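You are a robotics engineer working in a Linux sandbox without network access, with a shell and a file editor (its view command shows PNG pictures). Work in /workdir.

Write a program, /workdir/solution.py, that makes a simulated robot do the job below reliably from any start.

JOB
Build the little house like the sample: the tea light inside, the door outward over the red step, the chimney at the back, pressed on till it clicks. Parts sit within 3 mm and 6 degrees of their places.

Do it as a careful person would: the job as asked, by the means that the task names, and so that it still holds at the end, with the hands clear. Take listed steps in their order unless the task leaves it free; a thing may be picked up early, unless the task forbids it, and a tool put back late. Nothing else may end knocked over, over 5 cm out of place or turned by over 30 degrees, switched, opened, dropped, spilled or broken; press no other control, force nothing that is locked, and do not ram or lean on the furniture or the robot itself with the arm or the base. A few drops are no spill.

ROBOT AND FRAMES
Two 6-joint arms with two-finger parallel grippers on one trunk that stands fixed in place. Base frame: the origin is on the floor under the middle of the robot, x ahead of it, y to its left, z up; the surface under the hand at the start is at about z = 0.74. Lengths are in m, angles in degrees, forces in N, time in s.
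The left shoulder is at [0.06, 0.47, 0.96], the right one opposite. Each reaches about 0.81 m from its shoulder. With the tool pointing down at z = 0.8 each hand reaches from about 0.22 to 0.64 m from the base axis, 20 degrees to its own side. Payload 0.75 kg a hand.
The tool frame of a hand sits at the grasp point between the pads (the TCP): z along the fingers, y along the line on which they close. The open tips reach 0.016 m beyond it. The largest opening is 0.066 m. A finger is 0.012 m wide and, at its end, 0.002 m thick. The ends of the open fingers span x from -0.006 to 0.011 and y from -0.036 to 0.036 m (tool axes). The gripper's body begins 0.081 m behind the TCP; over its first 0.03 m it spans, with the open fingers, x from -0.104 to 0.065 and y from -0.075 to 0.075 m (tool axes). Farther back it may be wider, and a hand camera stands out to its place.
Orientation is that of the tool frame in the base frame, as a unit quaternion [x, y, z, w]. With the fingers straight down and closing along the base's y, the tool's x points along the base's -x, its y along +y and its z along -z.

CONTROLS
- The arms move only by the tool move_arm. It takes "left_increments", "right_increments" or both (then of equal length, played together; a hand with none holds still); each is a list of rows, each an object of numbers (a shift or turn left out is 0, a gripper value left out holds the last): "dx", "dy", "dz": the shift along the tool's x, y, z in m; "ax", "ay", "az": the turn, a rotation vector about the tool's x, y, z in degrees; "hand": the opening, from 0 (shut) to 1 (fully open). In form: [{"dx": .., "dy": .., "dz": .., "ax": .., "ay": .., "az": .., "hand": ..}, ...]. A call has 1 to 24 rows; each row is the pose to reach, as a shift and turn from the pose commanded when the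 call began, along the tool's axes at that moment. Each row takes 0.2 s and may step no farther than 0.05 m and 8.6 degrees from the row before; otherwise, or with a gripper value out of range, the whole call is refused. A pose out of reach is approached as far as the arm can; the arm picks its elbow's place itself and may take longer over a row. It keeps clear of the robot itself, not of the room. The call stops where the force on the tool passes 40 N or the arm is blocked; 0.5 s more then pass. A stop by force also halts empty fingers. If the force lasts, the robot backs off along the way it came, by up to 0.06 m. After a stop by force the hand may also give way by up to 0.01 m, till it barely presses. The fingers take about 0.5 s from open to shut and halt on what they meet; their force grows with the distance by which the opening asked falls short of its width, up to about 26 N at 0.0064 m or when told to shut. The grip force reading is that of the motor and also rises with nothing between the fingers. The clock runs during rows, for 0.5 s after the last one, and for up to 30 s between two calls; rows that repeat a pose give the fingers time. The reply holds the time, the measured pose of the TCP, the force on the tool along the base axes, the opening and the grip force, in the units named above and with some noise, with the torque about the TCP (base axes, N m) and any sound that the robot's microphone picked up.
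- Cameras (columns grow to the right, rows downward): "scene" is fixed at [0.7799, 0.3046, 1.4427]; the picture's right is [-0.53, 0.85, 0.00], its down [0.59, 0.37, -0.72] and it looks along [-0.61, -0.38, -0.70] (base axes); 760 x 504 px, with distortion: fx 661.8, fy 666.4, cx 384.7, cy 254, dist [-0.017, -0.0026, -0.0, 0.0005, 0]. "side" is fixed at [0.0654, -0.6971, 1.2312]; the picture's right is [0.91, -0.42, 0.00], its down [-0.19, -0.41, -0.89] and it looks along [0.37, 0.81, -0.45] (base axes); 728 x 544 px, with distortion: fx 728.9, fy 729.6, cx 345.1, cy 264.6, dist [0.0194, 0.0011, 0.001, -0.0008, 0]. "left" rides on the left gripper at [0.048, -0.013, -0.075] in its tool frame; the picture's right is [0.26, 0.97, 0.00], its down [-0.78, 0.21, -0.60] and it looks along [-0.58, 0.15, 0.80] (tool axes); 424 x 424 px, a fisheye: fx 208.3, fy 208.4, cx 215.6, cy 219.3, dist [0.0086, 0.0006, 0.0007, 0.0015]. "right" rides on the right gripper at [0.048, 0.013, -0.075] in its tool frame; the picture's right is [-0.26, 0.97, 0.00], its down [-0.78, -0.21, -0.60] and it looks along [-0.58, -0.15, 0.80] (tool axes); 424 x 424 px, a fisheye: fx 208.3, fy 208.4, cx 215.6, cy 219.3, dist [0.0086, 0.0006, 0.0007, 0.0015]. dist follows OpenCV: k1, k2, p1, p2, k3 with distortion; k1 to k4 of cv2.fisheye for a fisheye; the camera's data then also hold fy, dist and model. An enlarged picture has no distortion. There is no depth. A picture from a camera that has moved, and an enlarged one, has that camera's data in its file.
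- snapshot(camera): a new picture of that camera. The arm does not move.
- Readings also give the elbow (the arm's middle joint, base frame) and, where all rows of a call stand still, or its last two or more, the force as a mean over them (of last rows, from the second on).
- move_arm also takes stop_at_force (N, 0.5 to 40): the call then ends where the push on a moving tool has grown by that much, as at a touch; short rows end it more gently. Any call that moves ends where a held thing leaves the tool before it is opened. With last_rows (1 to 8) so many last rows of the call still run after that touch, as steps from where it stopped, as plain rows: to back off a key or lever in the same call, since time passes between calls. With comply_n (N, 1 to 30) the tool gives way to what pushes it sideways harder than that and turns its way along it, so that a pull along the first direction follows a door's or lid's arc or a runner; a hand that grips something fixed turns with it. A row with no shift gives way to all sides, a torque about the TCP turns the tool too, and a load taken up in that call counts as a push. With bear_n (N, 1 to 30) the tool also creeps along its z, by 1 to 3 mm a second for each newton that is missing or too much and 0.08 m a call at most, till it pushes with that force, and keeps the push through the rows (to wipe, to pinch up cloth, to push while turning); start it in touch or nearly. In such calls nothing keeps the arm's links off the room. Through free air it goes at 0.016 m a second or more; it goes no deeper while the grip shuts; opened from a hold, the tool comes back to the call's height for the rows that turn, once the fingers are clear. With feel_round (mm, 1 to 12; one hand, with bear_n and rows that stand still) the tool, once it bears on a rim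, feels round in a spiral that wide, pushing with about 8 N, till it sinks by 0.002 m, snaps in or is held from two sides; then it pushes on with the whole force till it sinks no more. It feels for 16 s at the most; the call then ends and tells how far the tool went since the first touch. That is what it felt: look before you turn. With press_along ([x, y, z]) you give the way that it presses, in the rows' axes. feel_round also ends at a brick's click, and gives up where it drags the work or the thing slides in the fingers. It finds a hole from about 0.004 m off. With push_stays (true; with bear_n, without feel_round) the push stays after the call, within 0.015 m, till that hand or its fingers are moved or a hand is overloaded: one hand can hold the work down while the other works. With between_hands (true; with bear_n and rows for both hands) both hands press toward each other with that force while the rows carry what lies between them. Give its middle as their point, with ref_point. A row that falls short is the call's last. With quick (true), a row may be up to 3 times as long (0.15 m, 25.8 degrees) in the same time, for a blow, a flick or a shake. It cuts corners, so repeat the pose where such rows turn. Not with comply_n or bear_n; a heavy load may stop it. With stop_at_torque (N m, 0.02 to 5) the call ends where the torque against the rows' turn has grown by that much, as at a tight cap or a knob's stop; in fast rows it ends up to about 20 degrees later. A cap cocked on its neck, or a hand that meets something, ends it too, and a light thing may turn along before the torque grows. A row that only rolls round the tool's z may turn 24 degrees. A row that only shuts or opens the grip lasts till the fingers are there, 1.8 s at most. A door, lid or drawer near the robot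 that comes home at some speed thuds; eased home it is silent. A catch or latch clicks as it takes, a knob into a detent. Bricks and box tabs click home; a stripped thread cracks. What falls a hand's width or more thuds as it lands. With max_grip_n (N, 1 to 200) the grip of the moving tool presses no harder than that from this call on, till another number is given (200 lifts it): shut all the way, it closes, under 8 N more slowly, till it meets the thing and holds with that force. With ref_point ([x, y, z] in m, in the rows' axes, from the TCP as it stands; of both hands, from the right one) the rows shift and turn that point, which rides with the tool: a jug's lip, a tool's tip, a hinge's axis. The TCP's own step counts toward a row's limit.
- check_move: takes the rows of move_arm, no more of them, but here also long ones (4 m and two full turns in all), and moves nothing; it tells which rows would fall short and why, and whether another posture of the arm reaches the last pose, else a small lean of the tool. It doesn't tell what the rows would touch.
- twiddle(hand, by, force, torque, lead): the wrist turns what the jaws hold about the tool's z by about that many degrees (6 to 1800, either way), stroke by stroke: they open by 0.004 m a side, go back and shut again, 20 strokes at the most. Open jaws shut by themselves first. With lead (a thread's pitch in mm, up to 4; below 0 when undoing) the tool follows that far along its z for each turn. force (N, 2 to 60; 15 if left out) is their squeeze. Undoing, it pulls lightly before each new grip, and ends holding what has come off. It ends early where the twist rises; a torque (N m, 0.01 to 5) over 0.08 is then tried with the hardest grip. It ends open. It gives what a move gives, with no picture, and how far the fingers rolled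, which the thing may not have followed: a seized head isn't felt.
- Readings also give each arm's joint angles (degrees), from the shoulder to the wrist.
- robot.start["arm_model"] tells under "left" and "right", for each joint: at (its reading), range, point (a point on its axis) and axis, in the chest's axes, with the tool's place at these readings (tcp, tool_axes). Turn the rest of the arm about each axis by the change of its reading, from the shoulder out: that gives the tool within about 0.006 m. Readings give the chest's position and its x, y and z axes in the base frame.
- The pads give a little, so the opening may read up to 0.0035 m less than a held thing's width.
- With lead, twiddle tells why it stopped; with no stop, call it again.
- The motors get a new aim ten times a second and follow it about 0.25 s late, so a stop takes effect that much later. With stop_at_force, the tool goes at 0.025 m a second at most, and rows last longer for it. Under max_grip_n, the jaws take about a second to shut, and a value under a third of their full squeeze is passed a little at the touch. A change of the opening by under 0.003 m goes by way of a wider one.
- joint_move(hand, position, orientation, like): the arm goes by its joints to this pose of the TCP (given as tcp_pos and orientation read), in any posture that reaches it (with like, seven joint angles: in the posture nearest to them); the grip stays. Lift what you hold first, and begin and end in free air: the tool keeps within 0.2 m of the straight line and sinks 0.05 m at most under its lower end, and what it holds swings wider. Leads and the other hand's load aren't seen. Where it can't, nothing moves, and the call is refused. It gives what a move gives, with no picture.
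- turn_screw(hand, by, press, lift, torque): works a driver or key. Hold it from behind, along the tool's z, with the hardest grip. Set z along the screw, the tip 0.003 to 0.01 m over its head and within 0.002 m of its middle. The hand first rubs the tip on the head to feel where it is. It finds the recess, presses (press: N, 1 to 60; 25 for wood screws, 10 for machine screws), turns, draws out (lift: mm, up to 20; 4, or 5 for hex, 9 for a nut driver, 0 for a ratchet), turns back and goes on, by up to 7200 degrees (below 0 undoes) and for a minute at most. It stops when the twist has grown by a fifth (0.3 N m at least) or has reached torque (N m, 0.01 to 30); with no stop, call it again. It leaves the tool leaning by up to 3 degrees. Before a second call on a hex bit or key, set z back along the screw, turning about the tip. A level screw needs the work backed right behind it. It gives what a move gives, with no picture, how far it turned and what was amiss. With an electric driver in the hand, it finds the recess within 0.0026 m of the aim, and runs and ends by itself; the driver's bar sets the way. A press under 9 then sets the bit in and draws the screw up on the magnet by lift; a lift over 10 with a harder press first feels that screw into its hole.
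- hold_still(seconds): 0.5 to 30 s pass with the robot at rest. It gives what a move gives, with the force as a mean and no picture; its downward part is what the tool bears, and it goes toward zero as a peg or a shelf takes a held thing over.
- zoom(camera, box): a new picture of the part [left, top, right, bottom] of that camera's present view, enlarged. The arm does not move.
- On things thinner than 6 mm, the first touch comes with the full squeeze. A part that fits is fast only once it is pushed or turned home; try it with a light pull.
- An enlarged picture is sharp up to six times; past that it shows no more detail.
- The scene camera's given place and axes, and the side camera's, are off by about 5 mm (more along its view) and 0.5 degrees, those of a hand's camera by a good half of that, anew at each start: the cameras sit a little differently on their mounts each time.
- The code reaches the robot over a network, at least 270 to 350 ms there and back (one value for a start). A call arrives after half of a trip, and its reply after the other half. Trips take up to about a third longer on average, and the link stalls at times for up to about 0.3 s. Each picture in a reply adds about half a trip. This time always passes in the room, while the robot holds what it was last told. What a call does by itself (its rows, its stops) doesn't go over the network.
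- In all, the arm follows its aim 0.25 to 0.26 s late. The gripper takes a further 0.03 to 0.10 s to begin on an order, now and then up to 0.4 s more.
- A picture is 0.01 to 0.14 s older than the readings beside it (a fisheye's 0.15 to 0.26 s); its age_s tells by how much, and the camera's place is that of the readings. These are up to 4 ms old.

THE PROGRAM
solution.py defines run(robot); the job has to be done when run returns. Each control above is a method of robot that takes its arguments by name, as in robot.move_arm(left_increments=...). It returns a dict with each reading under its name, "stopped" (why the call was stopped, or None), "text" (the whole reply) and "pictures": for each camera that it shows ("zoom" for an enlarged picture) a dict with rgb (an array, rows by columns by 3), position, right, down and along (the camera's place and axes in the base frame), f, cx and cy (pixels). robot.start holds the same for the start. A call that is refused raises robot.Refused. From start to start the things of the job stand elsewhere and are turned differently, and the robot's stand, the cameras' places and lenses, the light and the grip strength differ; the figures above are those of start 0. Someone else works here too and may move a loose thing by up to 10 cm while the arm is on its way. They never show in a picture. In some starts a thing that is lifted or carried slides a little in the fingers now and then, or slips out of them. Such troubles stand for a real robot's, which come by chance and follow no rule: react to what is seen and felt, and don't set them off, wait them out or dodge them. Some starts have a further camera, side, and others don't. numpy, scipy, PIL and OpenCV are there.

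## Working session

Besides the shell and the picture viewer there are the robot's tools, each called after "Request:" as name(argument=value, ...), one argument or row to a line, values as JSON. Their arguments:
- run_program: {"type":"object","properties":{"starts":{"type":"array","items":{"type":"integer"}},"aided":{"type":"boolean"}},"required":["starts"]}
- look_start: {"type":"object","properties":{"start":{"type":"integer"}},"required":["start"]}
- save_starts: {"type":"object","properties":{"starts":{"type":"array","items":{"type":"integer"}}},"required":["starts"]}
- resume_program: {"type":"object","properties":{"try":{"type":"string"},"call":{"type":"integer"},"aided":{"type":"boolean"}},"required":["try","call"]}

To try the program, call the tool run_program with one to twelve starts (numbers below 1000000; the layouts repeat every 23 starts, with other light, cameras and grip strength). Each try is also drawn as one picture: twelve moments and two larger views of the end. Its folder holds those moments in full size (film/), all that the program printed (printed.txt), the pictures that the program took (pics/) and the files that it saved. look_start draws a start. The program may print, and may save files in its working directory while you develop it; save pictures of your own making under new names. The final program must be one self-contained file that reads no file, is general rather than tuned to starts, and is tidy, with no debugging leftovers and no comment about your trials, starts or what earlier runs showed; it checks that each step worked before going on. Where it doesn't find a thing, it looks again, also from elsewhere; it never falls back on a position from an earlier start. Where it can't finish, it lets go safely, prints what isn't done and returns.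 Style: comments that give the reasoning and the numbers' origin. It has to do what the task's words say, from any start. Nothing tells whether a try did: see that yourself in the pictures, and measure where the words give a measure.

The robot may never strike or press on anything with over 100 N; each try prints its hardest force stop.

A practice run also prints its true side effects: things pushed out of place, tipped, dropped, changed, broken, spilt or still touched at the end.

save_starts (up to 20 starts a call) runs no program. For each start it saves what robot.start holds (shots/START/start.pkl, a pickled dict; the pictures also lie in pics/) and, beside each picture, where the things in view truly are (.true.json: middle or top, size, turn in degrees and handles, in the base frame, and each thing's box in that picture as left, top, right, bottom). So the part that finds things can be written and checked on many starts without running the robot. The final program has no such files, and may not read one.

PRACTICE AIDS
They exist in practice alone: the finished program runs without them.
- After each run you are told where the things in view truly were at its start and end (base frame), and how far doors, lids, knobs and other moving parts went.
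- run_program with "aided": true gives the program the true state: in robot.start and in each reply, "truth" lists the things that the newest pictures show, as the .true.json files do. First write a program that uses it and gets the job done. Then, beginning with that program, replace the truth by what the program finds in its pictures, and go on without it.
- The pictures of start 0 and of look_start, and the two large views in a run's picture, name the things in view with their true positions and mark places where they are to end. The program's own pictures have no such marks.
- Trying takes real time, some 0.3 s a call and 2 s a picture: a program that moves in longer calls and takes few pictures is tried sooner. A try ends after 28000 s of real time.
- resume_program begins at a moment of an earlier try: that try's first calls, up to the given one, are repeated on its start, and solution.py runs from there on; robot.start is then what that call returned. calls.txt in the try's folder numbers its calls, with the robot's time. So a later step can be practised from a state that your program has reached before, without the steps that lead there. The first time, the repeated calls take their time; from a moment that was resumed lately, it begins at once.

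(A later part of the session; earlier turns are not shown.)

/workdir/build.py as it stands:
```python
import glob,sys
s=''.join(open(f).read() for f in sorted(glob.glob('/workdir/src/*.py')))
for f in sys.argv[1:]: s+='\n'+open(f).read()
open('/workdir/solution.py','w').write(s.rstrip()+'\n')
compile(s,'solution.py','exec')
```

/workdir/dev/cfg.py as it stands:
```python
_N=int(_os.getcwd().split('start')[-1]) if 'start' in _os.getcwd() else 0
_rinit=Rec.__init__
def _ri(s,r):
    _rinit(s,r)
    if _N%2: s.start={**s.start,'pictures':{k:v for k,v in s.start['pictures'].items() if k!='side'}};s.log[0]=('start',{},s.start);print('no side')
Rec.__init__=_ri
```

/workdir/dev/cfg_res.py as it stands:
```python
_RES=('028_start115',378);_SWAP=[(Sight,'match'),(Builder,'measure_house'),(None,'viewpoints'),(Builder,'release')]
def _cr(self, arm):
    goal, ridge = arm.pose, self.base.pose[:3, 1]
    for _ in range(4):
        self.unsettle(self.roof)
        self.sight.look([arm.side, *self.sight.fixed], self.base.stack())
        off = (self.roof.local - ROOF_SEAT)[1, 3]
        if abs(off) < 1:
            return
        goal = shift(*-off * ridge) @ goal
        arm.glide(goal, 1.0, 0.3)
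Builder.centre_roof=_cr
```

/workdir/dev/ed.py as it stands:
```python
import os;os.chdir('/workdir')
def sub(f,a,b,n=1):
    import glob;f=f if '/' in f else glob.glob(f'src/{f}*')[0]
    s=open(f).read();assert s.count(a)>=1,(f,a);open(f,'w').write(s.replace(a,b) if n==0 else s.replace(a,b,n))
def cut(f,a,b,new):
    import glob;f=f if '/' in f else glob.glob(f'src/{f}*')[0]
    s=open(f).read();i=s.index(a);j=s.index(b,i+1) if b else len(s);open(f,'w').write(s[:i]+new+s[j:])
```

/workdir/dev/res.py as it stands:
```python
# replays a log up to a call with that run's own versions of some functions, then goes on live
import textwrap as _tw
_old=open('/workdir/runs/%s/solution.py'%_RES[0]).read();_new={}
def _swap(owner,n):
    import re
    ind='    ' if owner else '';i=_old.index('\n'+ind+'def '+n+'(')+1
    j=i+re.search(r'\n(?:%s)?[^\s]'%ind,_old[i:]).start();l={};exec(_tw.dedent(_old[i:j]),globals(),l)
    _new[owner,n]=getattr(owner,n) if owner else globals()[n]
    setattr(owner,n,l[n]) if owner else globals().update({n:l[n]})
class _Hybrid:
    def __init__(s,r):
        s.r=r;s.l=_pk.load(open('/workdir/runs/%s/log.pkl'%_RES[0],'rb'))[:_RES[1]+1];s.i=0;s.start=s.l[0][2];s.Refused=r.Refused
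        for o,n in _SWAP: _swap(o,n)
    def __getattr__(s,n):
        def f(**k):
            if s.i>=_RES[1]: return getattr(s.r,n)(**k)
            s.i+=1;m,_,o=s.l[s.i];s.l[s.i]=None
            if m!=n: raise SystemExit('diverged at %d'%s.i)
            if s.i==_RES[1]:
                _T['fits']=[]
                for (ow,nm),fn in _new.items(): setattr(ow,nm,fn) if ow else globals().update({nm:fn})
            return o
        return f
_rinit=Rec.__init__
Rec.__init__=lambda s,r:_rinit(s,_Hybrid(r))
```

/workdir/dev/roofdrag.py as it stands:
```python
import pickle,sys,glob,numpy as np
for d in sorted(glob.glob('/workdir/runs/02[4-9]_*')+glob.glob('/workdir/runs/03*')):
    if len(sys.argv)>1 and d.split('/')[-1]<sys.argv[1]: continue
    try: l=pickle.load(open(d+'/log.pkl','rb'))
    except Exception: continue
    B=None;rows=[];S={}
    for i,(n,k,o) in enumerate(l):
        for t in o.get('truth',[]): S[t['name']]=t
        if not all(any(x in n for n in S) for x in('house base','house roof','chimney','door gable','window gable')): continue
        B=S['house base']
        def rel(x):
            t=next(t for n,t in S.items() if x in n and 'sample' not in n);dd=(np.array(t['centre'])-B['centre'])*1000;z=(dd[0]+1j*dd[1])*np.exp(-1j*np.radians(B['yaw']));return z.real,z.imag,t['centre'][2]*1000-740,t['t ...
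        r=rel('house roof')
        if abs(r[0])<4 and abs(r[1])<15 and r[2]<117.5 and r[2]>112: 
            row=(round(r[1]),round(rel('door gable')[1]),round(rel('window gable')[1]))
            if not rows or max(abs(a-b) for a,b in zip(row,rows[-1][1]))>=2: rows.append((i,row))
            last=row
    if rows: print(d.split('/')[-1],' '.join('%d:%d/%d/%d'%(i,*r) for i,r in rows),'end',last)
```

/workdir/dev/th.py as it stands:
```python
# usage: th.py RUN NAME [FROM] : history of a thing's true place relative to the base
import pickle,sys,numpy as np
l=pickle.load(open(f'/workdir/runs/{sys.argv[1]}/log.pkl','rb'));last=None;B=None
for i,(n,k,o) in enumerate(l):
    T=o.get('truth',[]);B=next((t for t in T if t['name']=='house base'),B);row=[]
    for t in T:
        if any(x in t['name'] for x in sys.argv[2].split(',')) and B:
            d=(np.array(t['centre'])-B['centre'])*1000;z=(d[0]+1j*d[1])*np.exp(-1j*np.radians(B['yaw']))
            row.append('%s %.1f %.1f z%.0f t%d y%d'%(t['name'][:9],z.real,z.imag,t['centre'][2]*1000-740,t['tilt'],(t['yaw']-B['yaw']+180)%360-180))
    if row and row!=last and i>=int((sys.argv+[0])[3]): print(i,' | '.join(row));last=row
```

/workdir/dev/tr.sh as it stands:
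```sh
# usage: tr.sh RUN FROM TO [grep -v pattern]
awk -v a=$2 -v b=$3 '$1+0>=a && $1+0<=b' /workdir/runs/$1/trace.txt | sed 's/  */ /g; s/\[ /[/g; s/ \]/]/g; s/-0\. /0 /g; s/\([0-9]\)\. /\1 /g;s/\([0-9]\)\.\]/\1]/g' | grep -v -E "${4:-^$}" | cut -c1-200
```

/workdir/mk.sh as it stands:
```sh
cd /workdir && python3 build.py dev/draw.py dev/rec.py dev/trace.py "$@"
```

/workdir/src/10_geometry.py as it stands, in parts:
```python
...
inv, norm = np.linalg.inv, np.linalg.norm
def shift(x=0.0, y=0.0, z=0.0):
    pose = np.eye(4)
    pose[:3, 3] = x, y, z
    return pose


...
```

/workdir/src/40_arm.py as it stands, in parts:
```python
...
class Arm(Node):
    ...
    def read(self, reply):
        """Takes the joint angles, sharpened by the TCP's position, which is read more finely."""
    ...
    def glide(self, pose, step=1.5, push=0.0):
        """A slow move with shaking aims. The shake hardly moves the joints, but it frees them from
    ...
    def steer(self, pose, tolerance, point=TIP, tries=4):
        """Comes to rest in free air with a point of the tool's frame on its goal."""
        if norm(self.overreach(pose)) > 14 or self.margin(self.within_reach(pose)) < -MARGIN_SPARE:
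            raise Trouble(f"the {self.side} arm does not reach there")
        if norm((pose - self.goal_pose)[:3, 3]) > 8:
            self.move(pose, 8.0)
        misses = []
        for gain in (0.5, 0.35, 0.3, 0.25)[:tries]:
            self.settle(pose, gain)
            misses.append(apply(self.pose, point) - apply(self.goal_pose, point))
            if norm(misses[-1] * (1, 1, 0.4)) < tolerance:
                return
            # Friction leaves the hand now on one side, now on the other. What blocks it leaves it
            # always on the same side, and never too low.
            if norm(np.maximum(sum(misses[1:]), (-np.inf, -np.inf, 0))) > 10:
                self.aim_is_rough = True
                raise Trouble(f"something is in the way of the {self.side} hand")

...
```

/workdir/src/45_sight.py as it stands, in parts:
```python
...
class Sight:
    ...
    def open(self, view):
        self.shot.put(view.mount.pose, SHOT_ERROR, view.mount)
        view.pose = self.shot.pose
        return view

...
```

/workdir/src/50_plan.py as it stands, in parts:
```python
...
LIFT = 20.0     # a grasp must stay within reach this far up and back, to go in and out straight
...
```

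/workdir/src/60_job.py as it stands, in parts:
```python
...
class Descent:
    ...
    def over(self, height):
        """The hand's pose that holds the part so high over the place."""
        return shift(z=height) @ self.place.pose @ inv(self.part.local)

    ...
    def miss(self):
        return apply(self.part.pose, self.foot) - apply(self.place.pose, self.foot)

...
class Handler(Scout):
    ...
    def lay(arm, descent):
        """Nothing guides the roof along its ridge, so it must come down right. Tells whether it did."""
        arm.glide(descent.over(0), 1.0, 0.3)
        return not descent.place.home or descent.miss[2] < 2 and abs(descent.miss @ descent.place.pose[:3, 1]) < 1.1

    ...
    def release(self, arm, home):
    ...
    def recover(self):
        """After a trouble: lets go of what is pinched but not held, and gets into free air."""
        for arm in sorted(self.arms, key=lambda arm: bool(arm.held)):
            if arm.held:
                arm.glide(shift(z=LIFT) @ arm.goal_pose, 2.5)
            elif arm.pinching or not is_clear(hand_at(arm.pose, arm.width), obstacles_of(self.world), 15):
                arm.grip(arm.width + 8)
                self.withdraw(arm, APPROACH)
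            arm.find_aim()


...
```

```bash
cd /workdir && python3 - <<'E'
exec(open('dev/ed.py').read())
sub('60','''        arm.glide(descent.over(0), 1.0, 0.3)
        return not''','''        for push in (0.3, 1.5, 3):
            arm.glide(descent.over(0), 1.0, push)
            if descent.miss[2] < 2:
                break
        return not''')
sub('40',"if norm(np.maximum(sum(misses[1:]), (-np.inf, -np.inf, 0))) > 10:","if norm(np.maximum(sum(misses[1:]), (-np.inf, -np.inf, 0)) * (1, 1, 0.7)) > 10:")
sub('60','''            if arm.held:
                arm.glide(shift(z=LIFT) @ arm.goal_pose, 2.5)
''','''            if arm.held is self.chimney and self.clicked:
                self.release(arm, self.roof)
            elif arm.held:
                arm.glide(shift(z=LIFT) @ arm.goal_pose, 2.5)
''')
E
echo "_RES=('028_start115',368);_SWAP=[(Sight,'match'),(Builder,'measure_house'),(None,'viewpoints'),(Arm,'steer')]
_lay=Builder.lay
def _l(arm,descent):
    if len(_T['robot'].log)>368: return _lay(arm,descent)
    arm.glide(descent.over(0), 1.0, 0.3)
    return not descent.place.home or descent.miss[2] < 2 and abs(descent.miss @ descent.place.pose[:3, 1]) < 1.1
Builder.lay=staticmethod(_l)" > dev/cfg_res.py; sh mk.sh dev/cfg_res.py dev/res.py; grep -h "heard" runs/02[4-9]*/trace.txt | sed 's/.*heard/heard/' | sort | uniq -c
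```

```text
      1 heard': 'snap', 'stops so far': '1, the hardest at 43 N'}
     51 heard': 'snap'}
      3 heard': 'thud'}
```

Request:
resume_program(
  try="028_start115",
  call=368,
  aided=true,
)

```text
start 115: the program ran to its end; ended at 968 s after 29 calls; force stops 0; side effects: none; picture: runs/032_start115/film.png
truly, at the start (base frame, m): house base middle [0.469, -0.101, 0.754], turned 99.0 degrees; battery tea light middle [0.388, 0.056, 0.758], turned -8.0 degrees; door gable middle [0.429, 0.167, 0.801], turned 29.0 degrees; window gable middle [0.391, 0.233, 0.801], turned 29.0 degrees; side wall middle [0.41, 0.2, 0.782], turned 29.0 degrees; side wall middle [0.447, 0.134, 0.782], turned 29.0 degrees; house roof middle [0.323, -0.121, 0.777], turned -86.0 degrees; chimney middle [0.363, -0.01, 0.752], turned -73.0 degrees; finished house middle [0.425, -0.259, 0.823], turned -92.0 degrees; sample card middle [0.299, -0.265, 0.752], turned -90.0 degrees; parts holder middle [0.419, 0.183, 0.748], turned -61.0 degrees; staff middle [0.425, -0.487, 0.817], turned -90.0 degrees; blue rag middle [0.589, 0.266, 0.743], its own corners [[0.507, 0.336, 0.743], [0.519, 0.189, 0.743], [0.665, 0.197, 0.746], [0.654, 0.344, 0.743]], 100% lying open
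truly, at the end (base frame, m): house base middle [0.453, 0.008, 0.754], turned 97.0 degrees; battery tea light middle [0.452, 0.009, 0.776], turned -33.0 degrees; door gable middle [0.485, 0.013, 0.811], turned 98.0 degrees; window gable middle [0.421, 0.005, 0.811], turned -82.0 degrees; side wall middle [0.458, -0.026, 0.792], turned 8.0 degrees; side wall middle [0.448, 0.043, 0.792], turned 7.0 degrees; house roof middle [0.453, 0.009, 0.855], turned 97.0 degrees; chimney middle [0.426, 0.005, 0.894], turned -67.0 degrees; staff middle [0.425, -0.487, 0.817], turned -90.0 degrees; hat bobble middle [0.28, -0.5, 0.749], turned -90.0 degrees; toy drum middle [0.34, -0.5, 0.752], turned -90.0 degrees; nutcracker arm middle [0.425, -0.535, 0.78], turned -90.0 degrees; nutcracker body middle [0.315, -0.6, 0.778], turned -100.0 degrees; nutcracker arm middle [0.425, -0.583, 0.78], turned -90.0 degrees; finished house middle [0.425, -0.259, 0.823], turned -92.0 degrees; sample card middle [0.299, -0.265, 0.752], turned -90.0 degrees
@91 Trouble: the fingers missed the base.
The house is built.
```

```bash
cd /workdir && r=$(ls runs | tail -1); sh dev/tr.sh $r 368 500 | cut -c1-130; python3 dev/th.py $r gable,roof,chim 368 | cut -c1-190 | tail -14
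```

```text
 368 876 !! move_arm {'heard': 'snap'}
 368 882 glide [1 0.9 0.4] push 2.5 w 16.1 z 142.0
 368 882 RELEASE right roof
 369 882 see right base+ 0.96/511 [0 -0.9 0.2 -0.1 0 -0] 
 370 882 see scene base+ 0.84/772 [0.9 -0.1 -0.5 0 0 0] 
 370 882 DELIVER right P(base [454 14 818])
 370 882 PUT right P(base [454 14 818])
 371 882 see right base+ 0.99/223 [-0.2 0 0 0 0 -0] | roof+ 0.94/292 [0 0.1 0.2 -0.1 -0.1 0.1] 
 372 882 see scene base+ 0.94/275 [0.3 0.2 -0.6 0 0 -0] | roof+ 0.89/251 [-0.1 -0.2 -0.2 0 0.1 -0] 
 374 921 glide [0.8 0.8 -0.2] push 0 w 16.2 z 85.0
 375 921 see right base+ 0.99/228 [0 0.7 0 0.1 0 0.1] | roof+ 0.93/290 [0 0.2 0 0.2 0 0.1] 
 376 921 see scene base+ 0.92/254 [-0.1 0 0 0 0 -0.1] | roof+ 0.73/259 [-0.1 -0.1 -0.4 0.1 0 -0.1] 
 377 928 glide [0.4 0.4 -0.6] push 0.3 w 16.2 z 78.0
 377 928 RELEASE right base
 379 935 glide [0.8 0.1 -0.2] push 0 w 32.4 z 172.3
 381 936 see right base+ 0.96/540 [0.2 0.6 -0.1 0.1 0 -0.1] 
 382 936 see scene base+ 0.88/906 [-0.1 -0.4 0.1 0 0 -0] 
 382 936 => roof [0.3 -0.7 -0.4 0.1 0 0]
 382 936 => chimney [0.3 0.4 0.3 0.1 -0.1 -0.5]
 383 936 see scene* sample 0.30/450 | holder 1.00/229 | base+ 0.90/519 MISS sample
 383 936 INSPECT sample sample
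 384 936 see scene sample 0.21/601 [-0.3 0.1 -0.1 0 0 -0.3] MISS sample
 387 945 see right* sample+ 0.93/263 [0.8 2.2 -0.2 0.1 -0.2 -0.2] 
 388 945 see right sample 0.88/422 [-1 0.4 0.4 0.1 0.1 0] 
 388 945 MEASURE_HOUSE
 389 945 see scene base+ 0.87/926 [-0.1 -0.4 -0.2 0 0 -0.1] 
 392 955 see left* sample+ 0.90/664 [-0.1 -4.7 -0.3 -0.3 0 -0.4] 
 393 955 see left base+ 0.90/623 [0.2 -0.4 -0.1 0 0.1 -0] 
 395 961 see left* sample+ 0.88/773 [2.1 1.1 2.3 0.2 -0.4 -0.1] 
 396 961 see left base+ 0.89/767 [0 -0.6 0.4 0 0 -0] 
 396 961 => [0.5 0.1 0.3 -0.1 0.1 -0.2] [-0.3 -0.1 0 -0.6 0 0.1] [0 -0.3 0.3 0.3 -0.1 0.2] [0.1 0.3 0.1 -0.1 0.1 -0] [-0.2 -0.3 0.
 396 961 LEAVE
368 door gabl 0.2 -31.3 z71 t1 y0 | window ga -0.8 34.4 z71 t2 y-179 | house roo -0.5 4.1 z116 t0 y1 | chimney -1.1 32.4 z154 t0 y-163
369 door gabl 1.2 -31.4 z71 t1 y0 | window ga 0.2 34.2 z71 t2 y-180 | house roo 0.6 5.0 z116 t0 y1 | chimney -0.1 32.2 z154 t0 y-163
373 door gabl 1.1 -32.4 z71 t0 y0 | window ga -0.1 32.2 z71 t0 y-180 | house roo 0.0 -0.0 z121 t0 y0 | chimney -0.7 27.3 z160 t0 y-164
374 door gabl 1.1 -32.4 z71 t0 y0 | window ga -0.1 32.2 z71 t0 y-180 | house roo 0.9 -1.1 z122 t0 y0 | chimney 1.3 27.0 z161 t0 y-164
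377 door gabl 1.1 -32.4 z71 t0 y1 | window ga 0.9 32.1 z71 t0 y-179 | house roo 1.0 -0.1 z116 t0 y0 | chimney 0.4 28.2 z154 t0 y-164
378 door gabl 1.1 -32.4 z71 t0 y1 | window ga 0.9 32.1 z71 t0 y-179 | house roo 1.0 -0.1 z115 t0 y0 | chimney 0.3 27.2 z154 t0 y-164
```

```bash
cd /workdir && rm -rf old/src_v9 && cp -r src old/src_v9 && python3 build.py && python3 dev/lint.py | grep -v "undefined top"; sh mk.sh dev/cfg.py
```

```text
(no output)
```

Request:
run_program(
  starts=[122,123,124,125,126,127,128,129,130,131,132,133],
  aided=true,
)

```text
start 122: the program ran to its end; ended at 823 s after 373 calls; force stops 0; side effects: none; picture: runs/033_start122/film.png
truly, at the start (base frame, m): house base middle [0.487, -0.021, 0.754], turned -86.0 degrees; battery tea light middle [0.355, 0.001, 0.758], turned -109.0 degrees; door gable middle [0.363, 0.142, 0.801], turned -7.0 degrees; window gable middle [0.373, 0.218, 0.801], turned -7.0 degrees; side wall middle [0.368, 0.18, 0.782], turned -7.0 degrees; side wall middle [0.358, 0.104, 0.782], turned -7.0 degrees; house roof middle [0.416, -0.164, 0.777], turned -176.0 degrees; chimney middle [0.306, -0.035, 0.752], turned -2.0 degrees; parts holder middle [0.366, 0.161, 0.748], turned -97.0 degrees; sample card middle [0.349, -0.315, 0.752], turned -90.0 degrees; finished house middle [0.52, -0.331, 0.823], turned -69.0 degrees
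truly, at the end (base frame, m): house base middle [0.406, -0.018, 0.754], turned -87.0 degrees; battery tea light middle [0.407, -0.018, 0.776], turned -138.0 degrees; door gable middle [0.374, -0.02, 0.811], turned -87.0 degrees; window gable middle [0.438, -0.016, 0.811], turned -86.0 degrees; side wall middle [0.404, 0.017, 0.792], turned 3.0 degrees; side wall middle [0.408, -0.053, 0.792], turned 3.0 degrees; house roof middle [0.406, -0.018, 0.856], turned -87.0 degrees; chimney middle [0.434, -0.017, 0.894], turned -2.0 degrees; staff middle [0.475, -0.537, 0.817], turned -90.0 degrees; sample card middle [0.349, -0.315, 0.752], turned -90.0 degrees; hat bobble middle [0.33, -0.55, 0.749], turned -90.0 degrees; toy drum middle [0.39, -0.55, 0.752], turned -90.0 degrees; finished house middle [0.52, -0.331, 0.823], turned -69.0 degrees; nutcracker arm middle [0.475, -0.585, 0.78], turned -90.0 degrees; nutcracker body middle [0.365, -0.65, 0.778], turned -100.0 degrees; parts holder middle [0.475, -0.585, 0.754], turned -90.0 degrees
The house is built.

start 123: the program ran to its end; ended at 1010 s after 409 calls; force stops 0; side effects: none; picture: runs/033_start123/film.png
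truly, at the start (base frame, m): house base middle [0.453, -0.005, 0.754], turned -175.0 degrees; battery tea light middle [0.285, -0.006, 0.758], turned -63.0 degrees; door gable middle [0.365, 0.167, 0.801], turned -17.0 degrees; window gable middle [0.386, 0.24, 0.801], turned -17.0 degrees; side wall middle [0.375, 0.204, 0.782], turned -17.0 degrees; side wall middle [0.354, 0.131, 0.782], turned -17.0 degrees; house roof middle [0.327, -0.132, 0.777], turned -90.0 degrees; chimney middle [0.344, 0.029, 0.752], turned 91.0 degrees; parts holder middle [0.37, 0.186, 0.748], turned -107.0 degrees; sample card middle [0.299, -0.265, 0.752], turned -90.0 degrees; finished house middle [0.415, -0.294, 0.823], turned -76.0 degrees; blue rag middle [0.589, 0.266, 0.743], its own corners [[0.507, 0.336, 0.743], [0.519, 0.189, 0.743], [0.665, 0.197, 0.746], [0.654, 0.344, 0.743]], 100% lying open
truly, at the end (base frame, m): house base middle [0.453, -0.005, 0.754], turned -175.0 degrees; battery tea light middle [0.453, -0.005, 0.776], turned -147.0 degrees; door gable middle [0.45, 0.027, 0.811], turned -176.0 degrees; window gable middle [0.456, -0.037, 0.811], turned 5.0 degrees; side wall middle [0.488, -0.002, 0.792], turned -85.0 degrees; side wall middle [0.418, -0.008, 0.792], turned -85.0 degrees; house roof middle [0.453, -0.005, 0.856], turned -175.0 degrees; chimney middle [0.455, -0.033, 0.894], turned 97.0 degrees; staff middle [0.425, -0.487, 0.817], turned -90.0 degrees; toy drum middle [0.34, -0.5, 0.752], turned -90.0 degrees; hat bobble middle [0.28, -0.5, 0.749], turned -90.0 degrees; finished house middle [0.415, -0.294, 0.823], turned -76.0 degrees; nutcracker arm middle [0.425, -0.535, 0.78], turned -90.0 degrees; nutcracker body middle [0.315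, -0.6, 0.778], turned -100.0 degrees; nutcracker arm middle [0.425, -0.583, 0.78], turned -90.0 degrees; sample card middle [0.299, -0.265, 0.752], turned -90.0 degrees
no side
@262 Trouble: the roof slipped out of the fingers.
The house is built.

start 124: the program ran to its end; ended at 873 s after 396 calls; force stops 0; side effects: none; picture: runs/033_start124/film.png
truly, at the start (base frame, m): house base middle [0.56, -0.076, 0.754], turned -179.0 degrees; battery tea light middle [0.414, -0.071, 0.758], turned -100.0 degrees; door gable middle [0.528, 0.122, 0.801], turned -15.0 degrees; window gable middle [0.548, 0.196, 0.801], turned -15.0 degrees; side wall middle [0.538, 0.159, 0.782], turned -15.0 degrees; side wall middle [0.518, 0.085, 0.782], turned -15.0 degrees; house roof middle [0.38, -0.179, 0.777], turned 11.0 degrees; chimney middle [0.512, -0.214, 0.752], turned -169.0 degrees; sample card middle [0.399, -0.315, 0.752], turned -90.0 degrees; finished house middle [0.574, -0.326, 0.823], turned -75.0 degrees; parts holder middle [0.533, 0.141, 0.748], turned -105.0 degrees
truly, at the end (base frame, m): house base middle [0.432, -0.003, 0.754], turned 178.0 degrees; battery tea light middle [0.432, -0.004, 0.776], turned -141.0 degrees; door gable middle [0.433, 0.029, 0.811], turned 178.0 degrees; window gable middle [0.431, -0.035, 0.811], turned -2.0 degrees; side wall middle [0.466, -0.005, 0.792], turned -92.0 degrees; side wall middle [0.397, -0.002, 0.792], turned -92.0 degrees; house roof middle [0.432, -0.003, 0.856], turned 178.0 degrees; chimney middle [0.431, -0.031, 0.894], turned -84.0 degrees; hat bobble middle [0.38, -0.55, 0.749], turned -90.0 degrees; staff middle [0.525, -0.537, 0.817], turned -90.0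 degrees; sample card middle [0.399, -0.315, 0.752], turned -90.0 degrees; toy drum middle [0.44, -0.55, 0.752], turned -90.0 degrees; nutcracker body middle [0.415, -0.65, 0.778], turned -100.0 degrees; nutcracker arm middle [0.525, -0.585, 0.78], turned -90.0 degrees; finished house middle [0.574, -0.326, 0.823], turned -75.0 degrees; parts holder middle [0.525, -0.585, 0.754], turned -90.0 degrees
@48 Trouble: the tea light is not where it was.
The house is built.

start 125: the program ran to its end; ended at 1438 s after 583 calls; force stops 0; side effects: none; picture: runs/033_start125/film.png
truly, at the start (base frame, m): house base middle [0.572, -0.103, 0.754], turned 18.0 degrees; battery tea light middle [0.408, -0.064, 0.758], turned -39.0 degrees; door gable middle [0.489, 0.079, 0.801], turned 9.0 degrees; window gable middle [0.477, 0.154, 0.801], turned 9.0 degrees; side wall middle [0.483, 0.117, 0.782], turned 9.0 degrees; side wall middle [0.495, 0.042, 0.782], turned 9.0 degrees; house roof middle [0.428, -0.229, 0.777], turned -89.0 degrees; chimney middle [0.361, -0.15, 0.752], turned -88.0 degrees; parts holder middle [0.486, 0.098, 0.748], turned -81.0 degrees; sample card middle [0.399, -0.365, 0.752], turned -90.0 degrees; finished house middle [0.546, -0.402, 0.823], turned -70.0 degrees
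truly, at the end (base frame, m): house base middle [0.422, -0.05, 0.754], turned -23.0 degrees; battery tea light middle [0.423, -0.05, 0.776], turned -93.0 degrees; door gable middle [0.41, -0.08, 0.811], turned -24.0 degrees; window gable middle [0.435, -0.021, 0.811], turned -24.0 degrees; side wall middle [0.39, -0.037, 0.792], turned -114.0 degrees; side wall middle [0.455, -0.065, 0.792], turned 66.0 degrees; house roof middle [0.422, -0.051, 0.856], turned -23.0 degrees; chimney middle [0.433, -0.025, 0.894], turned -59.0 degrees; sample card middle [0.399, -0.365, 0.752], turned -90.0 degrees; staff middle [0.525, -0.587, 0.817], turned -90.0 degrees; hat bobble middle [0.38, -0.6, 0.749], turned -90.0 degrees; finished house middle [0.546, -0.402, 0.823], turned -70.0 degrees; toy drum middle [0.44, -0.6, 0.752], turned -90.0 degrees; nutcracker body middle [0.415, -0.7, 0.778], turned -100.0 degrees; nutcracker arm middle [0.525, -0.635, 0.78], turned -90.0 degrees; parts holder middle [0.525, -0.635, 0.754], turned -90.0 degrees
no side
@146 Trouble: the side wall slipped out of the fingers.
@338 Trouble: the chimney is not where it was.
@415 Trouble: the roof does not go in.
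The house is built.

start 126: the program ran to its end; ended at 1533 s after 678 calls; force stops 0; side effects: none; picture: runs/033_start126/film.png
truly, at the start (base frame, m): house base middle [0.469, -0.159, 0.754], turned -44.0 degrees; battery tea light middle [0.234, 0.042, 0.758], turned 146.0 degrees; door gable middle [0.368, 0.065, 0.801], turned -27.0 degrees; window gable middle [0.402, 0.133, 0.801], turned -27.0 degrees; side wall middle [0.385, 0.099, 0.782], turned -27.0 degrees; side wall middle [0.351, 0.031, 0.782], turned -27.0 degrees; house roof middle [0.294, -0.248, 0.777], turned -101.0 degrees; chimney middle [0.306, -0.049, 0.752], turned -107.0 degrees; parts holder middle [0.377, 0.082, 0.748], turned -117.0 degrees; finished house middle [0.462, -0.377, 0.823], turned -76.0 degrees; sample card middle [0.299, -0.365, 0.752], turned -90.0 degrees; blue rag middle [0.589, 0.166, 0.743], its own corners [[0.507, 0.236, 0.743], [0.519, 0.089, 0.743], [0.665, 0.097, 0.746], [0.654, 0.244, 0.743]], 100% lying open; staff middle [0.425, -0.587, 0.817], turned -90.0 degrees; toy drum middle [0.34, -0.6, 0.752], turned -90.0 degrees; hat bobble middle [0.28, -0.6, 0.749], turned -90.0 degrees; decoupage glue lid middle [0.583, -0.602, 0.832], turned -110.0 degrees
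truly, at the end (base frame, m): house base middle [0.394, -0.087, 0.754], turned -24.0 degrees; door gable middle [0.381, -0.116, 0.811], turned -25.0 degrees; window gable middle [0.407, -0.058, 0.811], turned 155.0 degrees; side wall middle [0.362, -0.072, 0.792], turned -114.0 degrees; side wall middle [0.426, -0.101, 0.792], turned 66.0 degrees; house roof middle [0.394, -0.087, 0.855], turned -25.0 degrees; chimney middle [0.406, -0.061, 0.894], turned 171.0 degrees; staff middle [0.425, -0.587, 0.817], turned -90.0 degrees; sample card middle [0.299, -0.365, 0.752], turned -90.0 degrees; finished house middle [0.462, -0.377, 0.823], turned -76.0 degrees; toy drum middle [0.34, -0.6, 0.752], turned -90.0 degrees; hat bobble middle [0.28, -0.6, 0.749], turned -90.0 degrees; nutcracker arm middle [0.425, -0.635, 0.78], turned -90.0 degrees; parts holder middle [0.425, -0.635, 0.754], turned -90.0 degrees; nutcracker body middle [0.315, -0.7, 0.778], turned -100.0 degrees; nutcracker arm middle [0.425, -0.683, 0.78], turned -90.0 degrees
@325 Trouble: the window gable is not where it was.
@596 Trouble: the chimney is not where it was.
The house is built.

start 127: the program ran to its end; ended at 756 s after 341 calls; force stops 0; side effects: none; picture: runs/033_start127/film.png
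truly, at the start (base frame, m): house base middle [0.425, -0.023, 0.754], turned -33.0 degrees; battery tea light middle [0.306, -0.056, 0.758], turned -178.0 degrees; door gable middle [0.465, 0.143, 0.801], turned 13.0 degrees; window gable middle [0.449, 0.217, 0.801], turned 13.0 degrees; side wall middle [0.457, 0.18, 0.782], turned 13.0 degrees; side wall middle [0.473, 0.106, 0.782], turned 13.0 degrees; house roof middle [0.385, -0.172, 0.777], turned -85.0 degrees; chimney middle [0.298, -0.147, 0.752], turned -42.0 degrees; parts holder middle [0.461, 0.162, 0.748], turned -77.0 degrees; sample card middle [0.349, -0.315, 0.752], turned -90.0 degrees; finished house middle [0.464, -0.33, 0.823], turned -116.0 degrees; blue rag middle [0.639, 0.216, 0.743], its own corners [[0.557, 0.286, 0.743], [0.569, 0.139, 0.743], [0.715, 0.147, 0.746], [0.704, 0.294, 0.743]], 100% lying open
truly, at the end (base frame, m): house base middle [0.412, -0.029, 0.754], turned -15.0 degrees; battery tea light middle [0.412, -0.029, 0.776], turned -166.0 degrees; door gable middle [0.404, -0.06, 0.811], turned -15.0 degrees; window gable middle [0.421, 0.002, 0.811], turned -16.0 degrees; side wall middle [0.379, -0.02, 0.792], turned -106.0 degrees; side wall middle [0.446, -0.039, 0.792], turned -105.0 degrees; house roof middle [0.412, -0.03, 0.856], turned -15.0 degrees; chimney middle [0.419, -0.003, 0.894], turned -144.0 degrees; staff middle [0.475, -0.537, 0.817], turned -90.0 degrees; sample card middle [0.349, -0.315, 0.752], turned -90.0 degrees; hat bobble middle [0.33, -0.55, 0.749], turned -90.0 degrees; finished house middle [0.464, -0.33, 0.823], turned -116.0 degrees; toy drum middle [0.39, -0.55, 0.752], turned -90.0 degrees; nutcracker arm middle [0.475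, -0.585, 0.78], turned -90.0 degrees; nutcracker body middle [0.365, -0.65, 0.778], turned -100.0 degrees; parts holder middle [0.475, -0.585, 0.754], turned -90.0 degrees
no side
The house is built.

start 128: the program ran to its end; ended at 1001 s after 433 calls; force stops 0; side effects: none; picture: runs/033_start128/film.png
truly, at the start (base frame, m): house base middle [0.513, -0.042, 0.754], turned -63.0 degrees; battery tea light middle [0.368, -0.09, 0.758], turned -60.0 degrees; door gable middle [0.417, 0.126, 0.801], turned -27.0 degrees; window gable middle [0.451, 0.194, 0.801], turned -27.0 degrees; side wall middle [0.434, 0.16, 0.782], turned -27.0 degrees; side wall middle [0.4, 0.093, 0.782], turned -27.0 degrees; house roof middle [0.374, -0.194, 0.777], turned 90.0 degrees; chimney middle [0.367, 0.004, 0.752], turned -101.0 degrees; sample card middle [0.349, -0.315, 0.752], turned -90.0 degrees; finished house middle [0.517, -0.255, 0.823], turned -114.0 degrees; parts holder middle [0.426, 0.143, 0.748], turned -117.0 degrees
truly, at the end (base frame, m): house base middle [0.446, -0.032, 0.754], turned -96.0 degrees; battery tea light middle [0.446, -0.032, 0.776], turned -95.0 degrees; door gable middle [0.413, -0.029, 0.811], turned -96.0 degrees; window gable middle [0.478, -0.035, 0.811], turned -95.0 degrees; side wall middle [0.449, 0.003, 0.792], turned -6.0 degrees; side wall middle [0.442, -0.067, 0.792], turned -6.0 degrees; house roof middle [0.446, -0.032, 0.856], turned -95.0 degrees; chimney middle [0.474, -0.035, 0.894], turned -76.0 degrees; staff middle [0.475, -0.537, 0.817], turned -90.0 degrees; sample card middle [0.349, -0.315, 0.752], turned -90.0 degrees; hat bobble middle [0.33, -0.55, 0.749], turned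 -90.0 degrees; toy drum middle [0.39, -0.55, 0.752], turned -90.0 degrees; nutcracker arm middle [0.475, -0.585, 0.78], turned -90.0 degrees; nutcracker body middle [0.365, -0.65, 0.778], turned -100.0 degrees; parts holder middle [0.475, -0.585, 0.754], turned -90.0 degrees; finished house middle [0.517, -0.255, 0.823], turned -114.0 degrees
The house is built.

start 129: the program ran to its end; ended at 826 s after 354 calls; force stops 0; side effects: none; picture: runs/033_start129/film.png
truly, at the start (base frame, m): house base middle [0.455, 0.017, 0.754], turned 156.0 degrees; battery tea light middle [0.273, 0.039, 0.758], turned 54.0 degrees; door gable middle [0.366, 0.176, 0.801], turned 21.0 degrees; window gable middle [0.34, 0.247, 0.801], turned 21.0 degrees; side wall middle [0.353, 0.212, 0.782], turned 21.0 degrees; side wall middle [0.38, 0.14, 0.782], turned 21.0 degrees; house roof middle [0.295, -0.112, 0.777], turned 102.0 degrees; chimney middle [0.407, -0.1, 0.752], turned -13.0 degrees; parts holder middle [0.36, 0.194, 0.748], turned -69.0 degrees; finished house middle [0.468, -0.262, 0.823], turned -55.0 degrees; sample card middle [0.299, -0.265, 0.752], turned -90.0 degrees; blue rag middle [0.589, 0.266, 0.743], its own corners [[0.507, 0.336, 0.743], [0.519, 0.189, 0.743], [0.665, 0.197, 0.746], [0.654, 0.344, 0.743]], 100% lying open; staff middle [0.425, -0.487, 0.817], turned -90.0 degrees
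truly, at the end (base frame, m): house base middle [0.407, 0.016, 0.754], turned 158.0 degrees; battery tea light middle [0.407, 0.015, 0.776], turned 153.0 degrees; door gable middle [0.419, 0.045, 0.811], turned 158.0 degrees; window gable middle [0.395, -0.014, 0.811], turned -22.0 degrees; side wall middle [0.439, 0.002, 0.792], turned -112.0 degrees; side wall middle [0.374, 0.029, 0.792], turned -112.0 degrees; house roof middle [0.407, 0.016, 0.855], turned 158.0 degrees; chimney middle [0.397, -0.01, 0.894], turned -3.0 degrees; staff middle [0.425, -0.487, 0.817], turned -90.0 degrees; hat bobble middle [0.28, -0.5, 0.749], turned -90.0 degrees; toy drum middle [0.34, -0.5, 0.752], turned -90.0 degrees; nutcracker arm middle [0.425, -0.535, 0.78], turned -90.0 degrees; nutcracker body middle [0.315, -0.6, 0.778], turned -100.0 degrees; sample card middle [0.299, -0.265, 0.752], turned -90.0 degrees; nutcracker arm middle [0.425, -0.583, 0.78], turned -90.0 degrees; parts holder middle [0.425, -0.535, 0.754], turned -90.0 degrees
no side
The house is built.

start 130: the program ran to its end; ended at 883 s after 398 calls; force stops 0; side effects: none; picture: runs/033_start130/film.png
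truly, at the start (base frame, m): house base middle [0.415, -0.064, 0.754], turned -68.0 degrees; battery tea light middle [0.27, 0.006, 0.758], turned 110.0 degrees; door gable middle [0.382, 0.097, 0.801], turned 2.0 degrees; window gable middle [0.379, 0.173, 0.801], turned 2.0 degrees; side wall middle [0.38, 0.135, 0.782], turned 2.0 degrees; side wall middle [0.383, 0.059, 0.782], turned 2.0 degrees; house roof middle [0.295, -0.236, 0.777], turned -84.0 degrees; chimney middle [0.266, -0.132, 0.752], turned -33.0 degrees; finished house middle [0.452, -0.276, 0.823], turned -93.0 degrees; sample card middle [0.299, -0.365, 0.752], turned -90.0 degrees; parts holder middle [0.381, 0.116, 0.748], turned -88.0 degrees; staff middle [0.425, -0.587, 0.817], turned -90.0 degrees
truly, at the end (base frame, m): house base middle [0.393, -0.062, 0.754], turned -68.0 degrees; battery tea light middle [0.393, -0.061, 0.776], turned -19.0 degrees; door gable middle [0.362, -0.073, 0.811], turned -68.0 degrees; window gable middle [0.422, -0.05, 0.811], turned -68.0 degrees; side wall middle [0.379, -0.029, 0.792], turned 22.0 degrees; side wall middle [0.405, -0.094, 0.792], turned 22.0 degrees; house roof middle [0.393, -0.061, 0.856], turned -68.0 degrees; chimney middle [0.419, -0.051, 0.894], turned -162.0 degrees; staff middle [0.425, -0.587, 0.817], turned -90.0 degrees; sample card middle [0.299, -0.365, 0.752], turned -90.0 degrees; finished house middle [0.452, -0.276, 0.823], turned -93.0 degrees; toy drum middle [0.34, -0.6, 0.752], turned -90.0 degrees; hat bobble middle [0.28, -0.6, 0.749], turned -90.0 degrees; nutcracker arm middle [0.425, -0.635, 0.78], turned -90.0 degrees; parts holder middle [0.425, -0.635, 0.754], turned -90.0 degrees; nutcracker body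 middle [0.315, -0.7, 0.778], turned -100.0 degrees
The house is built.

start 131: the program ran to its end; ended at 659 s after 301 calls; force stops 0; side effects: none; picture: runs/033_start131/film.png
truly, at the start (base frame, m): house base middle [0.431, -0.015, 0.754], turned -89.0 degrees; battery tea light middle [0.285, 0.006, 0.758], turned 157.0 degrees; door gable middle [0.291, 0.138, 0.801], turned 4.0 degrees; window gable middle [0.285, 0.214, 0.801], turned 4.0 degrees; side wall middle [0.288, 0.176, 0.782], turned 4.0 degrees; side wall middle [0.293, 0.1, 0.782], turned 4.0 degrees; house roof middle [0.397, -0.171, 0.777], turned -176.0 degrees; chimney middle [0.338, -0.03, 0.752], turned -110.0 degrees; parts holder middle [0.289, 0.157, 0.748], turned -86.0 degrees; sample card middle [0.299, -0.315, 0.752], turned -90.0 degrees; finished house middle [0.474, -0.339, 0.823], turned -83.0 degrees; blue rag middle [0.589, 0.216, 0.743], its own corners [[0.507, 0.286, 0.743], [0.519, 0.139, 0.743], [0.665, 0.147, 0.746], [0.654, 0.294, 0.743]], 100% lying open
truly, at the end (base frame, m): house base middle [0.431, -0.015, 0.754], turned -89.0 degrees; battery tea light middle [0.431, -0.015, 0.776], turned 69.0 degrees; door gable middle [0.398, -0.016, 0.811], turned -88.0 degrees; window gable middle [0.463, -0.015, 0.811], turned -89.0 degrees; side wall middle [0.43, 0.019, 0.792], turned 1.0 degrees; side wall middle [0.432, -0.05, 0.792], turned 1.0 degrees; house roof middle [0.431, -0.015, 0.856], turned -89.0 degrees; chimney middle [0.459, -0.015, 0.894], turned -139.0 degrees; staff middle [0.425, -0.537, 0.817], turned -90.0 degrees; sample card middle [0.299, -0.315, 0.752], turned -90.0 degrees; hat bobble middle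 [0.28, -0.55, 0.749], turned -90.0 degrees; toy drum middle [0.34, -0.55, 0.752], turned -90.0 degrees; finished house middle [0.474, -0.339, 0.823], turned -83.0 degrees; nutcracker arm middle [0.425, -0.585, 0.78], turned -90.0 degrees; nutcracker body middle [0.315, -0.65, 0.778], turned -100.0 degrees; parts holder middle [0.425, -0.585, 0.754], turned -90.0 degrees
no side
The house is built.

start 132: the program ran to its end; ended at 920 s after 429 calls; force stops 0; side effects: none; picture: runs/033_start132/film.png
truly, at the start (base frame, m): house base middle [0.572, -0.137, 0.754], turned 38.0 degrees; battery tea light middle [0.41, -0.052, 0.758], turned 66.0 degrees; door gable middle [0.471, 0.088, 0.801], turned 8.0 degrees; window gable middle [0.461, 0.164, 0.801], turned 8.0 degrees; side wall middle [0.466, 0.126, 0.782], turned 8.0 degrees; side wall middle [0.476, 0.051, 0.782], turned 8.0 degrees; house roof middle [0.421, -0.227, 0.777], turned -85.0 degrees; chimney middle [0.434, -0.124, 0.752], turned -57.0 degrees; parts holder middle [0.469, 0.107, 0.748], turned -82.0 degrees; sample card middle [0.399, -0.365, 0.752], turned -90.0 degrees; finished house middle [0.559, -0.333, 0.823], turned -107.0 degrees; blue rag middle [0.689, 0.166, 0.743], its own corners [[0.607, 0.236, 0.743], [0.619, 0.089, 0.743], [0.765, 0.097, 0.746], [0.754, 0.244, 0.743]], 100% lying open; staff middle [0.525, -0.587, 0.817], turned -90.0 degrees
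truly, at the end (base frame, m): house base middle [0.425, -0.046, 0.754], turned -34.0 degrees; battery tea light middle [0.425, -0.046, 0.776], turned -27.0 degrees; door gable middle [0.407, -0.073, 0.811], turned -34.0 degrees; window gable middle [0.443, -0.02, 0.811], turned -34.0 degrees; side wall middle [0.396, -0.027, 0.792], turned -124.0 degrees; side wall middle [0.454, -0.066, 0.792], turned 56.0 degrees; house roof middle [0.425, -0.046, 0.856], turned -34.0 degrees; chimney middle [0.441, -0.023, 0.894], turned -90.0 degrees; sample card middle [0.399, -0.365, 0.752], turned -90.0 degrees; staff middle [0.525, -0.587, 0.817], turned -90.0 degrees; hat bobble middle [0.38, -0.6, 0.749], turned -90.0 degrees; toy drum middle [0.44, -0.6, 0.752], turned -90.0 degrees; finished house middle [0.559, -0.333, 0.823], turned -107.0 degrees; nutcracker body middle [0.415, -0.7, 0.778], turned -100.0 degrees; nutcracker arm middle [0.525, -0.635, 0.78], turned -90.0 degrees; parts holder middle [0.525, -0.635, 0.754], turned -90.0 degrees
The house is built.

start 133: the program ran to its end; ended at 764 s after 336 calls; force stops 0; side effects: none; picture: runs/033_start133/film.png
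truly, at the start (base frame, m): house base middle [0.446, -0.163, 0.754], turned -63.0 degrees; battery tea light middle [0.284, -0.217, 0.758], turned -35.0 degrees; door gable middle [0.382, -0.008, 0.801], turned -3.0 degrees; window gable middle [0.386, 0.068, 0.801], turned -3.0 degrees; side wall middle [0.384, 0.03, 0.782], turned -3.0 degrees; side wall middle [0.38, -0.046, 0.782], turned -3.0 degrees; house roof middle [0.313, -0.32, 0.777], turned -81.0 degrees; chimney middle [0.417, -0.275, 0.752], turned -89.0 degrees; finished house middle [0.463, -0.439, 0.823], turned -115.0 degrees; parts holder middle [0.383, 0.011, 0.748], turned -93.0 degrees; sample card middle [0.299, -0.465, 0.752], turned -90.0 degrees; blue rag middle [0.589, 0.066, 0.743], its own corners [[0.507, 0.136, 0.743], [0.519, -0.011, 0.743], [0.665, -0.003, 0.746], [0.654, 0.144, 0.743]], 100% lying open; staff middle [0.425, -0.687, 0.817], turned -90.0 degrees
truly, at the end (base frame, m): house base middle [0.446, -0.163, 0.754], turned -63.0 degrees; battery tea light middle [0.446, -0.162, 0.776], turned 173.0 degrees; door gable middle [0.417, -0.177, 0.811], turned -63.0 degrees; window gable middle [0.475, -0.149, 0.811], turned 116.0 degrees; side wall middle [0.43, -0.131, 0.792], turned 27.0 degrees; side wall middle [0.461, -0.194, 0.792], turned 27.0 degrees; house roof middle [0.446, -0.163, 0.855], turned -63.0 degrees; chimney middle [0.471, -0.15, 0.894], turned -94.0 degrees; sample card middle [0.299, -0.465, 0.752], turned -90.0 degrees; finished house middle [0.463, -0.439, 0.823], turned -115.0 degrees; toy drum middle [0.34, -0.7, 0.752], turned -90.0 degrees; hat bobble middle [0.28, -0.7, 0.749], turned -90.0 degrees; nutcracker arm middle [0.425, -0.735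, 0.78], turned -90.0 degrees
no side
The house is built.
```

```bash
cd /workdir && cat > dev/endchk.py <<'E'
import pickle,sys,glob,numpy as np
W={'battery tea light':(0,0,776),'door gable':(0,-32,811),'window gable':(0,32,811),'side wall':(35,0,792),'house roof':(0,0,855.6),'chimney':(0,28,894)}
for d in sorted(glob.glob('/workdir/runs/'+sys.argv[1]+'*')):
    S={}
    for n,k,o in pickle.load(open(d+'/log.pkl','rb')):
        T=o.get('truth',[])
        for nm in {t['name'] for t in T}:
            x=[t for t in T if t['name']==nm]
            if len(x)>=len(S.get(nm,[])): S[nm]=x
    B=S['house base'][0];row=[]
    for nm,w in W.items():
        for t in S[nm]:
            dd=(np.array(t['centre'])-B['centre'])*1000;z=(dd[0]+1j*dd[1])*np.exp(-1j*np.radians(B['yaw']))
            row.append('%.1f/%d'%(np.linalg.norm(np.array([abs(z.real),z.imag,t['centre'][2]*1000])-w),t['tilt']))
    print(d.split('/')[-1],*row)
E
python3 dev/endchk.py 033; python3 dev/roofdrag.py 033; sh dev/tr.sh 033_start125 385 415 "see" | cut -c1-120
```

```text
033_start122 1.0/0 0.3/0 0.3/0 0.2/0 0.2/0 0.4/0 0.5/0
033_start123 0.0/0 0.2/0 0.2/0 0.1/0 0.1/0 0.4/0 0.5/0
033_start124 1.0/0 0.1/0 0.1/0 1.3/0 0.2/0 0.4/0 0.0/0
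033_start125 1.0/0 0.7/0 0.7/0 0.7/0 1.5/0 1.1/0 0.8/0
033_start126 0.0/0 0.2/0 0.2/0 0.8/0 0.2/0 0.6/0 0.7/0
033_start127 0.0/0 0.3/0 0.7/0 0.8/0 1.0/0 1.1/0 1.1/0
033_start128 0.0/0 1.2/1 0.4/0 0.7/0 0.4/0 0.4/0 0.2/0
033_start129 1.0/0 0.7/0 0.3/0 1.0/0 0.6/0 0.6/0 0.5/0
033_start130 1.0/0 1.7/1 0.7/0 1.0/0 1.2/0 1.1/0 0.5/0
033_start131 0.0/0 1.1/1 0.6/0 1.1/0 0.4/0 0.4/0 0.5/0
033_start132 0.0/0 0.5/0 0.5/0 0.6/0 0.4/0 0.4/0 0.4/0
033_start133 1.0/0 0.7/0 0.7/0 0.8/0 0.9/0 0.6/0 0.3/0
033_start122 295:1/-32/32 336:-1/-33/31 347:2/-32/33 355:0/-32/32 end (0, -32, 32)
033_start123 324:1/-32/32 378:3/-32/33 387:-2/-32/32 391:0/-32/32 end (0, -32, 32)
033_start124 325:-1/-32/32 362:2/-31/33 377:0/-32/32 end (0, -32, 32)
033_start125 317:-1/-33/32 390:1/-31/38 396:0/-33/36 402:1/-32/32 409:3/-31/33 415:1/-32/33 422:-1/-32/32 447:1/-31/33 567:-1/-32/32 end (-1, -32, 32)
033_start126 431:1/-32/33 444:-1/-32/33 641:1/-32/33 645:3/-32/33 658:1/-32/32 end (0, -32, 32)
033_start127 279:0/-32/32 end (-1, -32, 32)
033_start128 371:1/-32/32 409:-1/-33/31 end (0, -33, 32)
033_start129 278:2/-32/33 311:4/-31/34 315:6/-31/35 324:2/-31/34 329:-1/-32/32 end (0, -31, 32)
033_start130 324:0/-32/32 366:-3/-33/32 374:-1/-32/32 end (0, -33, 31)
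033_start131 243:0/-32/32 275:-2/-33/31 285:0/-33/31 end (0, -33, 32)
033_start132 351:2/-32/32 357:0/-32/32 393:-2/-33/32 410:1/-32/32 end (0, -32, 32)
033_start133 266:0/-32/31 end (0, -32, 32)
 387 941 glide [-0.2 -0.3 0.6] push 0 w 16.7 z 85.0
 391 950 glide [1.5 1 0.8] push 0.3 w 16.7 z 78.0
 392 954 glide [-0.3 -0.6 -0.6] push 0 w 16.7 z 85.0
 395 962 glide [1.9 0.7 1] push 0.3 w 16.6 z 78.0
 396 966 glide [-0.1 -0.8 -5.8] push 0 w 16.6 z 85.0
 397 969 glide [0.8 0.7 3.8] push 0 w 16.6 z 85.0
 398 973 glide [-1.4 -0.5 -1] push 0 w 16.6 z 85.0
 399 976 glide [0.1 0.7 3.2] push 0 w 16.6 z 85.0
 403 986 glide [1.9 0.9 0.7] push 0.3 w 16.6 z 78.0
 404 990 glide [-1.6 -2.5 -1.7] push 0 w 16.6 z 85.0
 405 993 glide [0.5 1.4 2.4] push 0 w 16.6 z 85.0
 406 997 glide [-0.2 0.2 -0] push 0 w 16.6 z 85.0
 410 1006 glide [2.8 1.4 1] push 0.3 w 16.5 z 78.0
 411 1010 glide [0.2 0.3 1] push 0 w 16.5 z 85.0
 415 1019 glide [2.3 2.1 1] push 0.3 w 16.4 z 78.0
 415 1019 TROUBLE the roof does not go in
 415 1019 RECOVER
```

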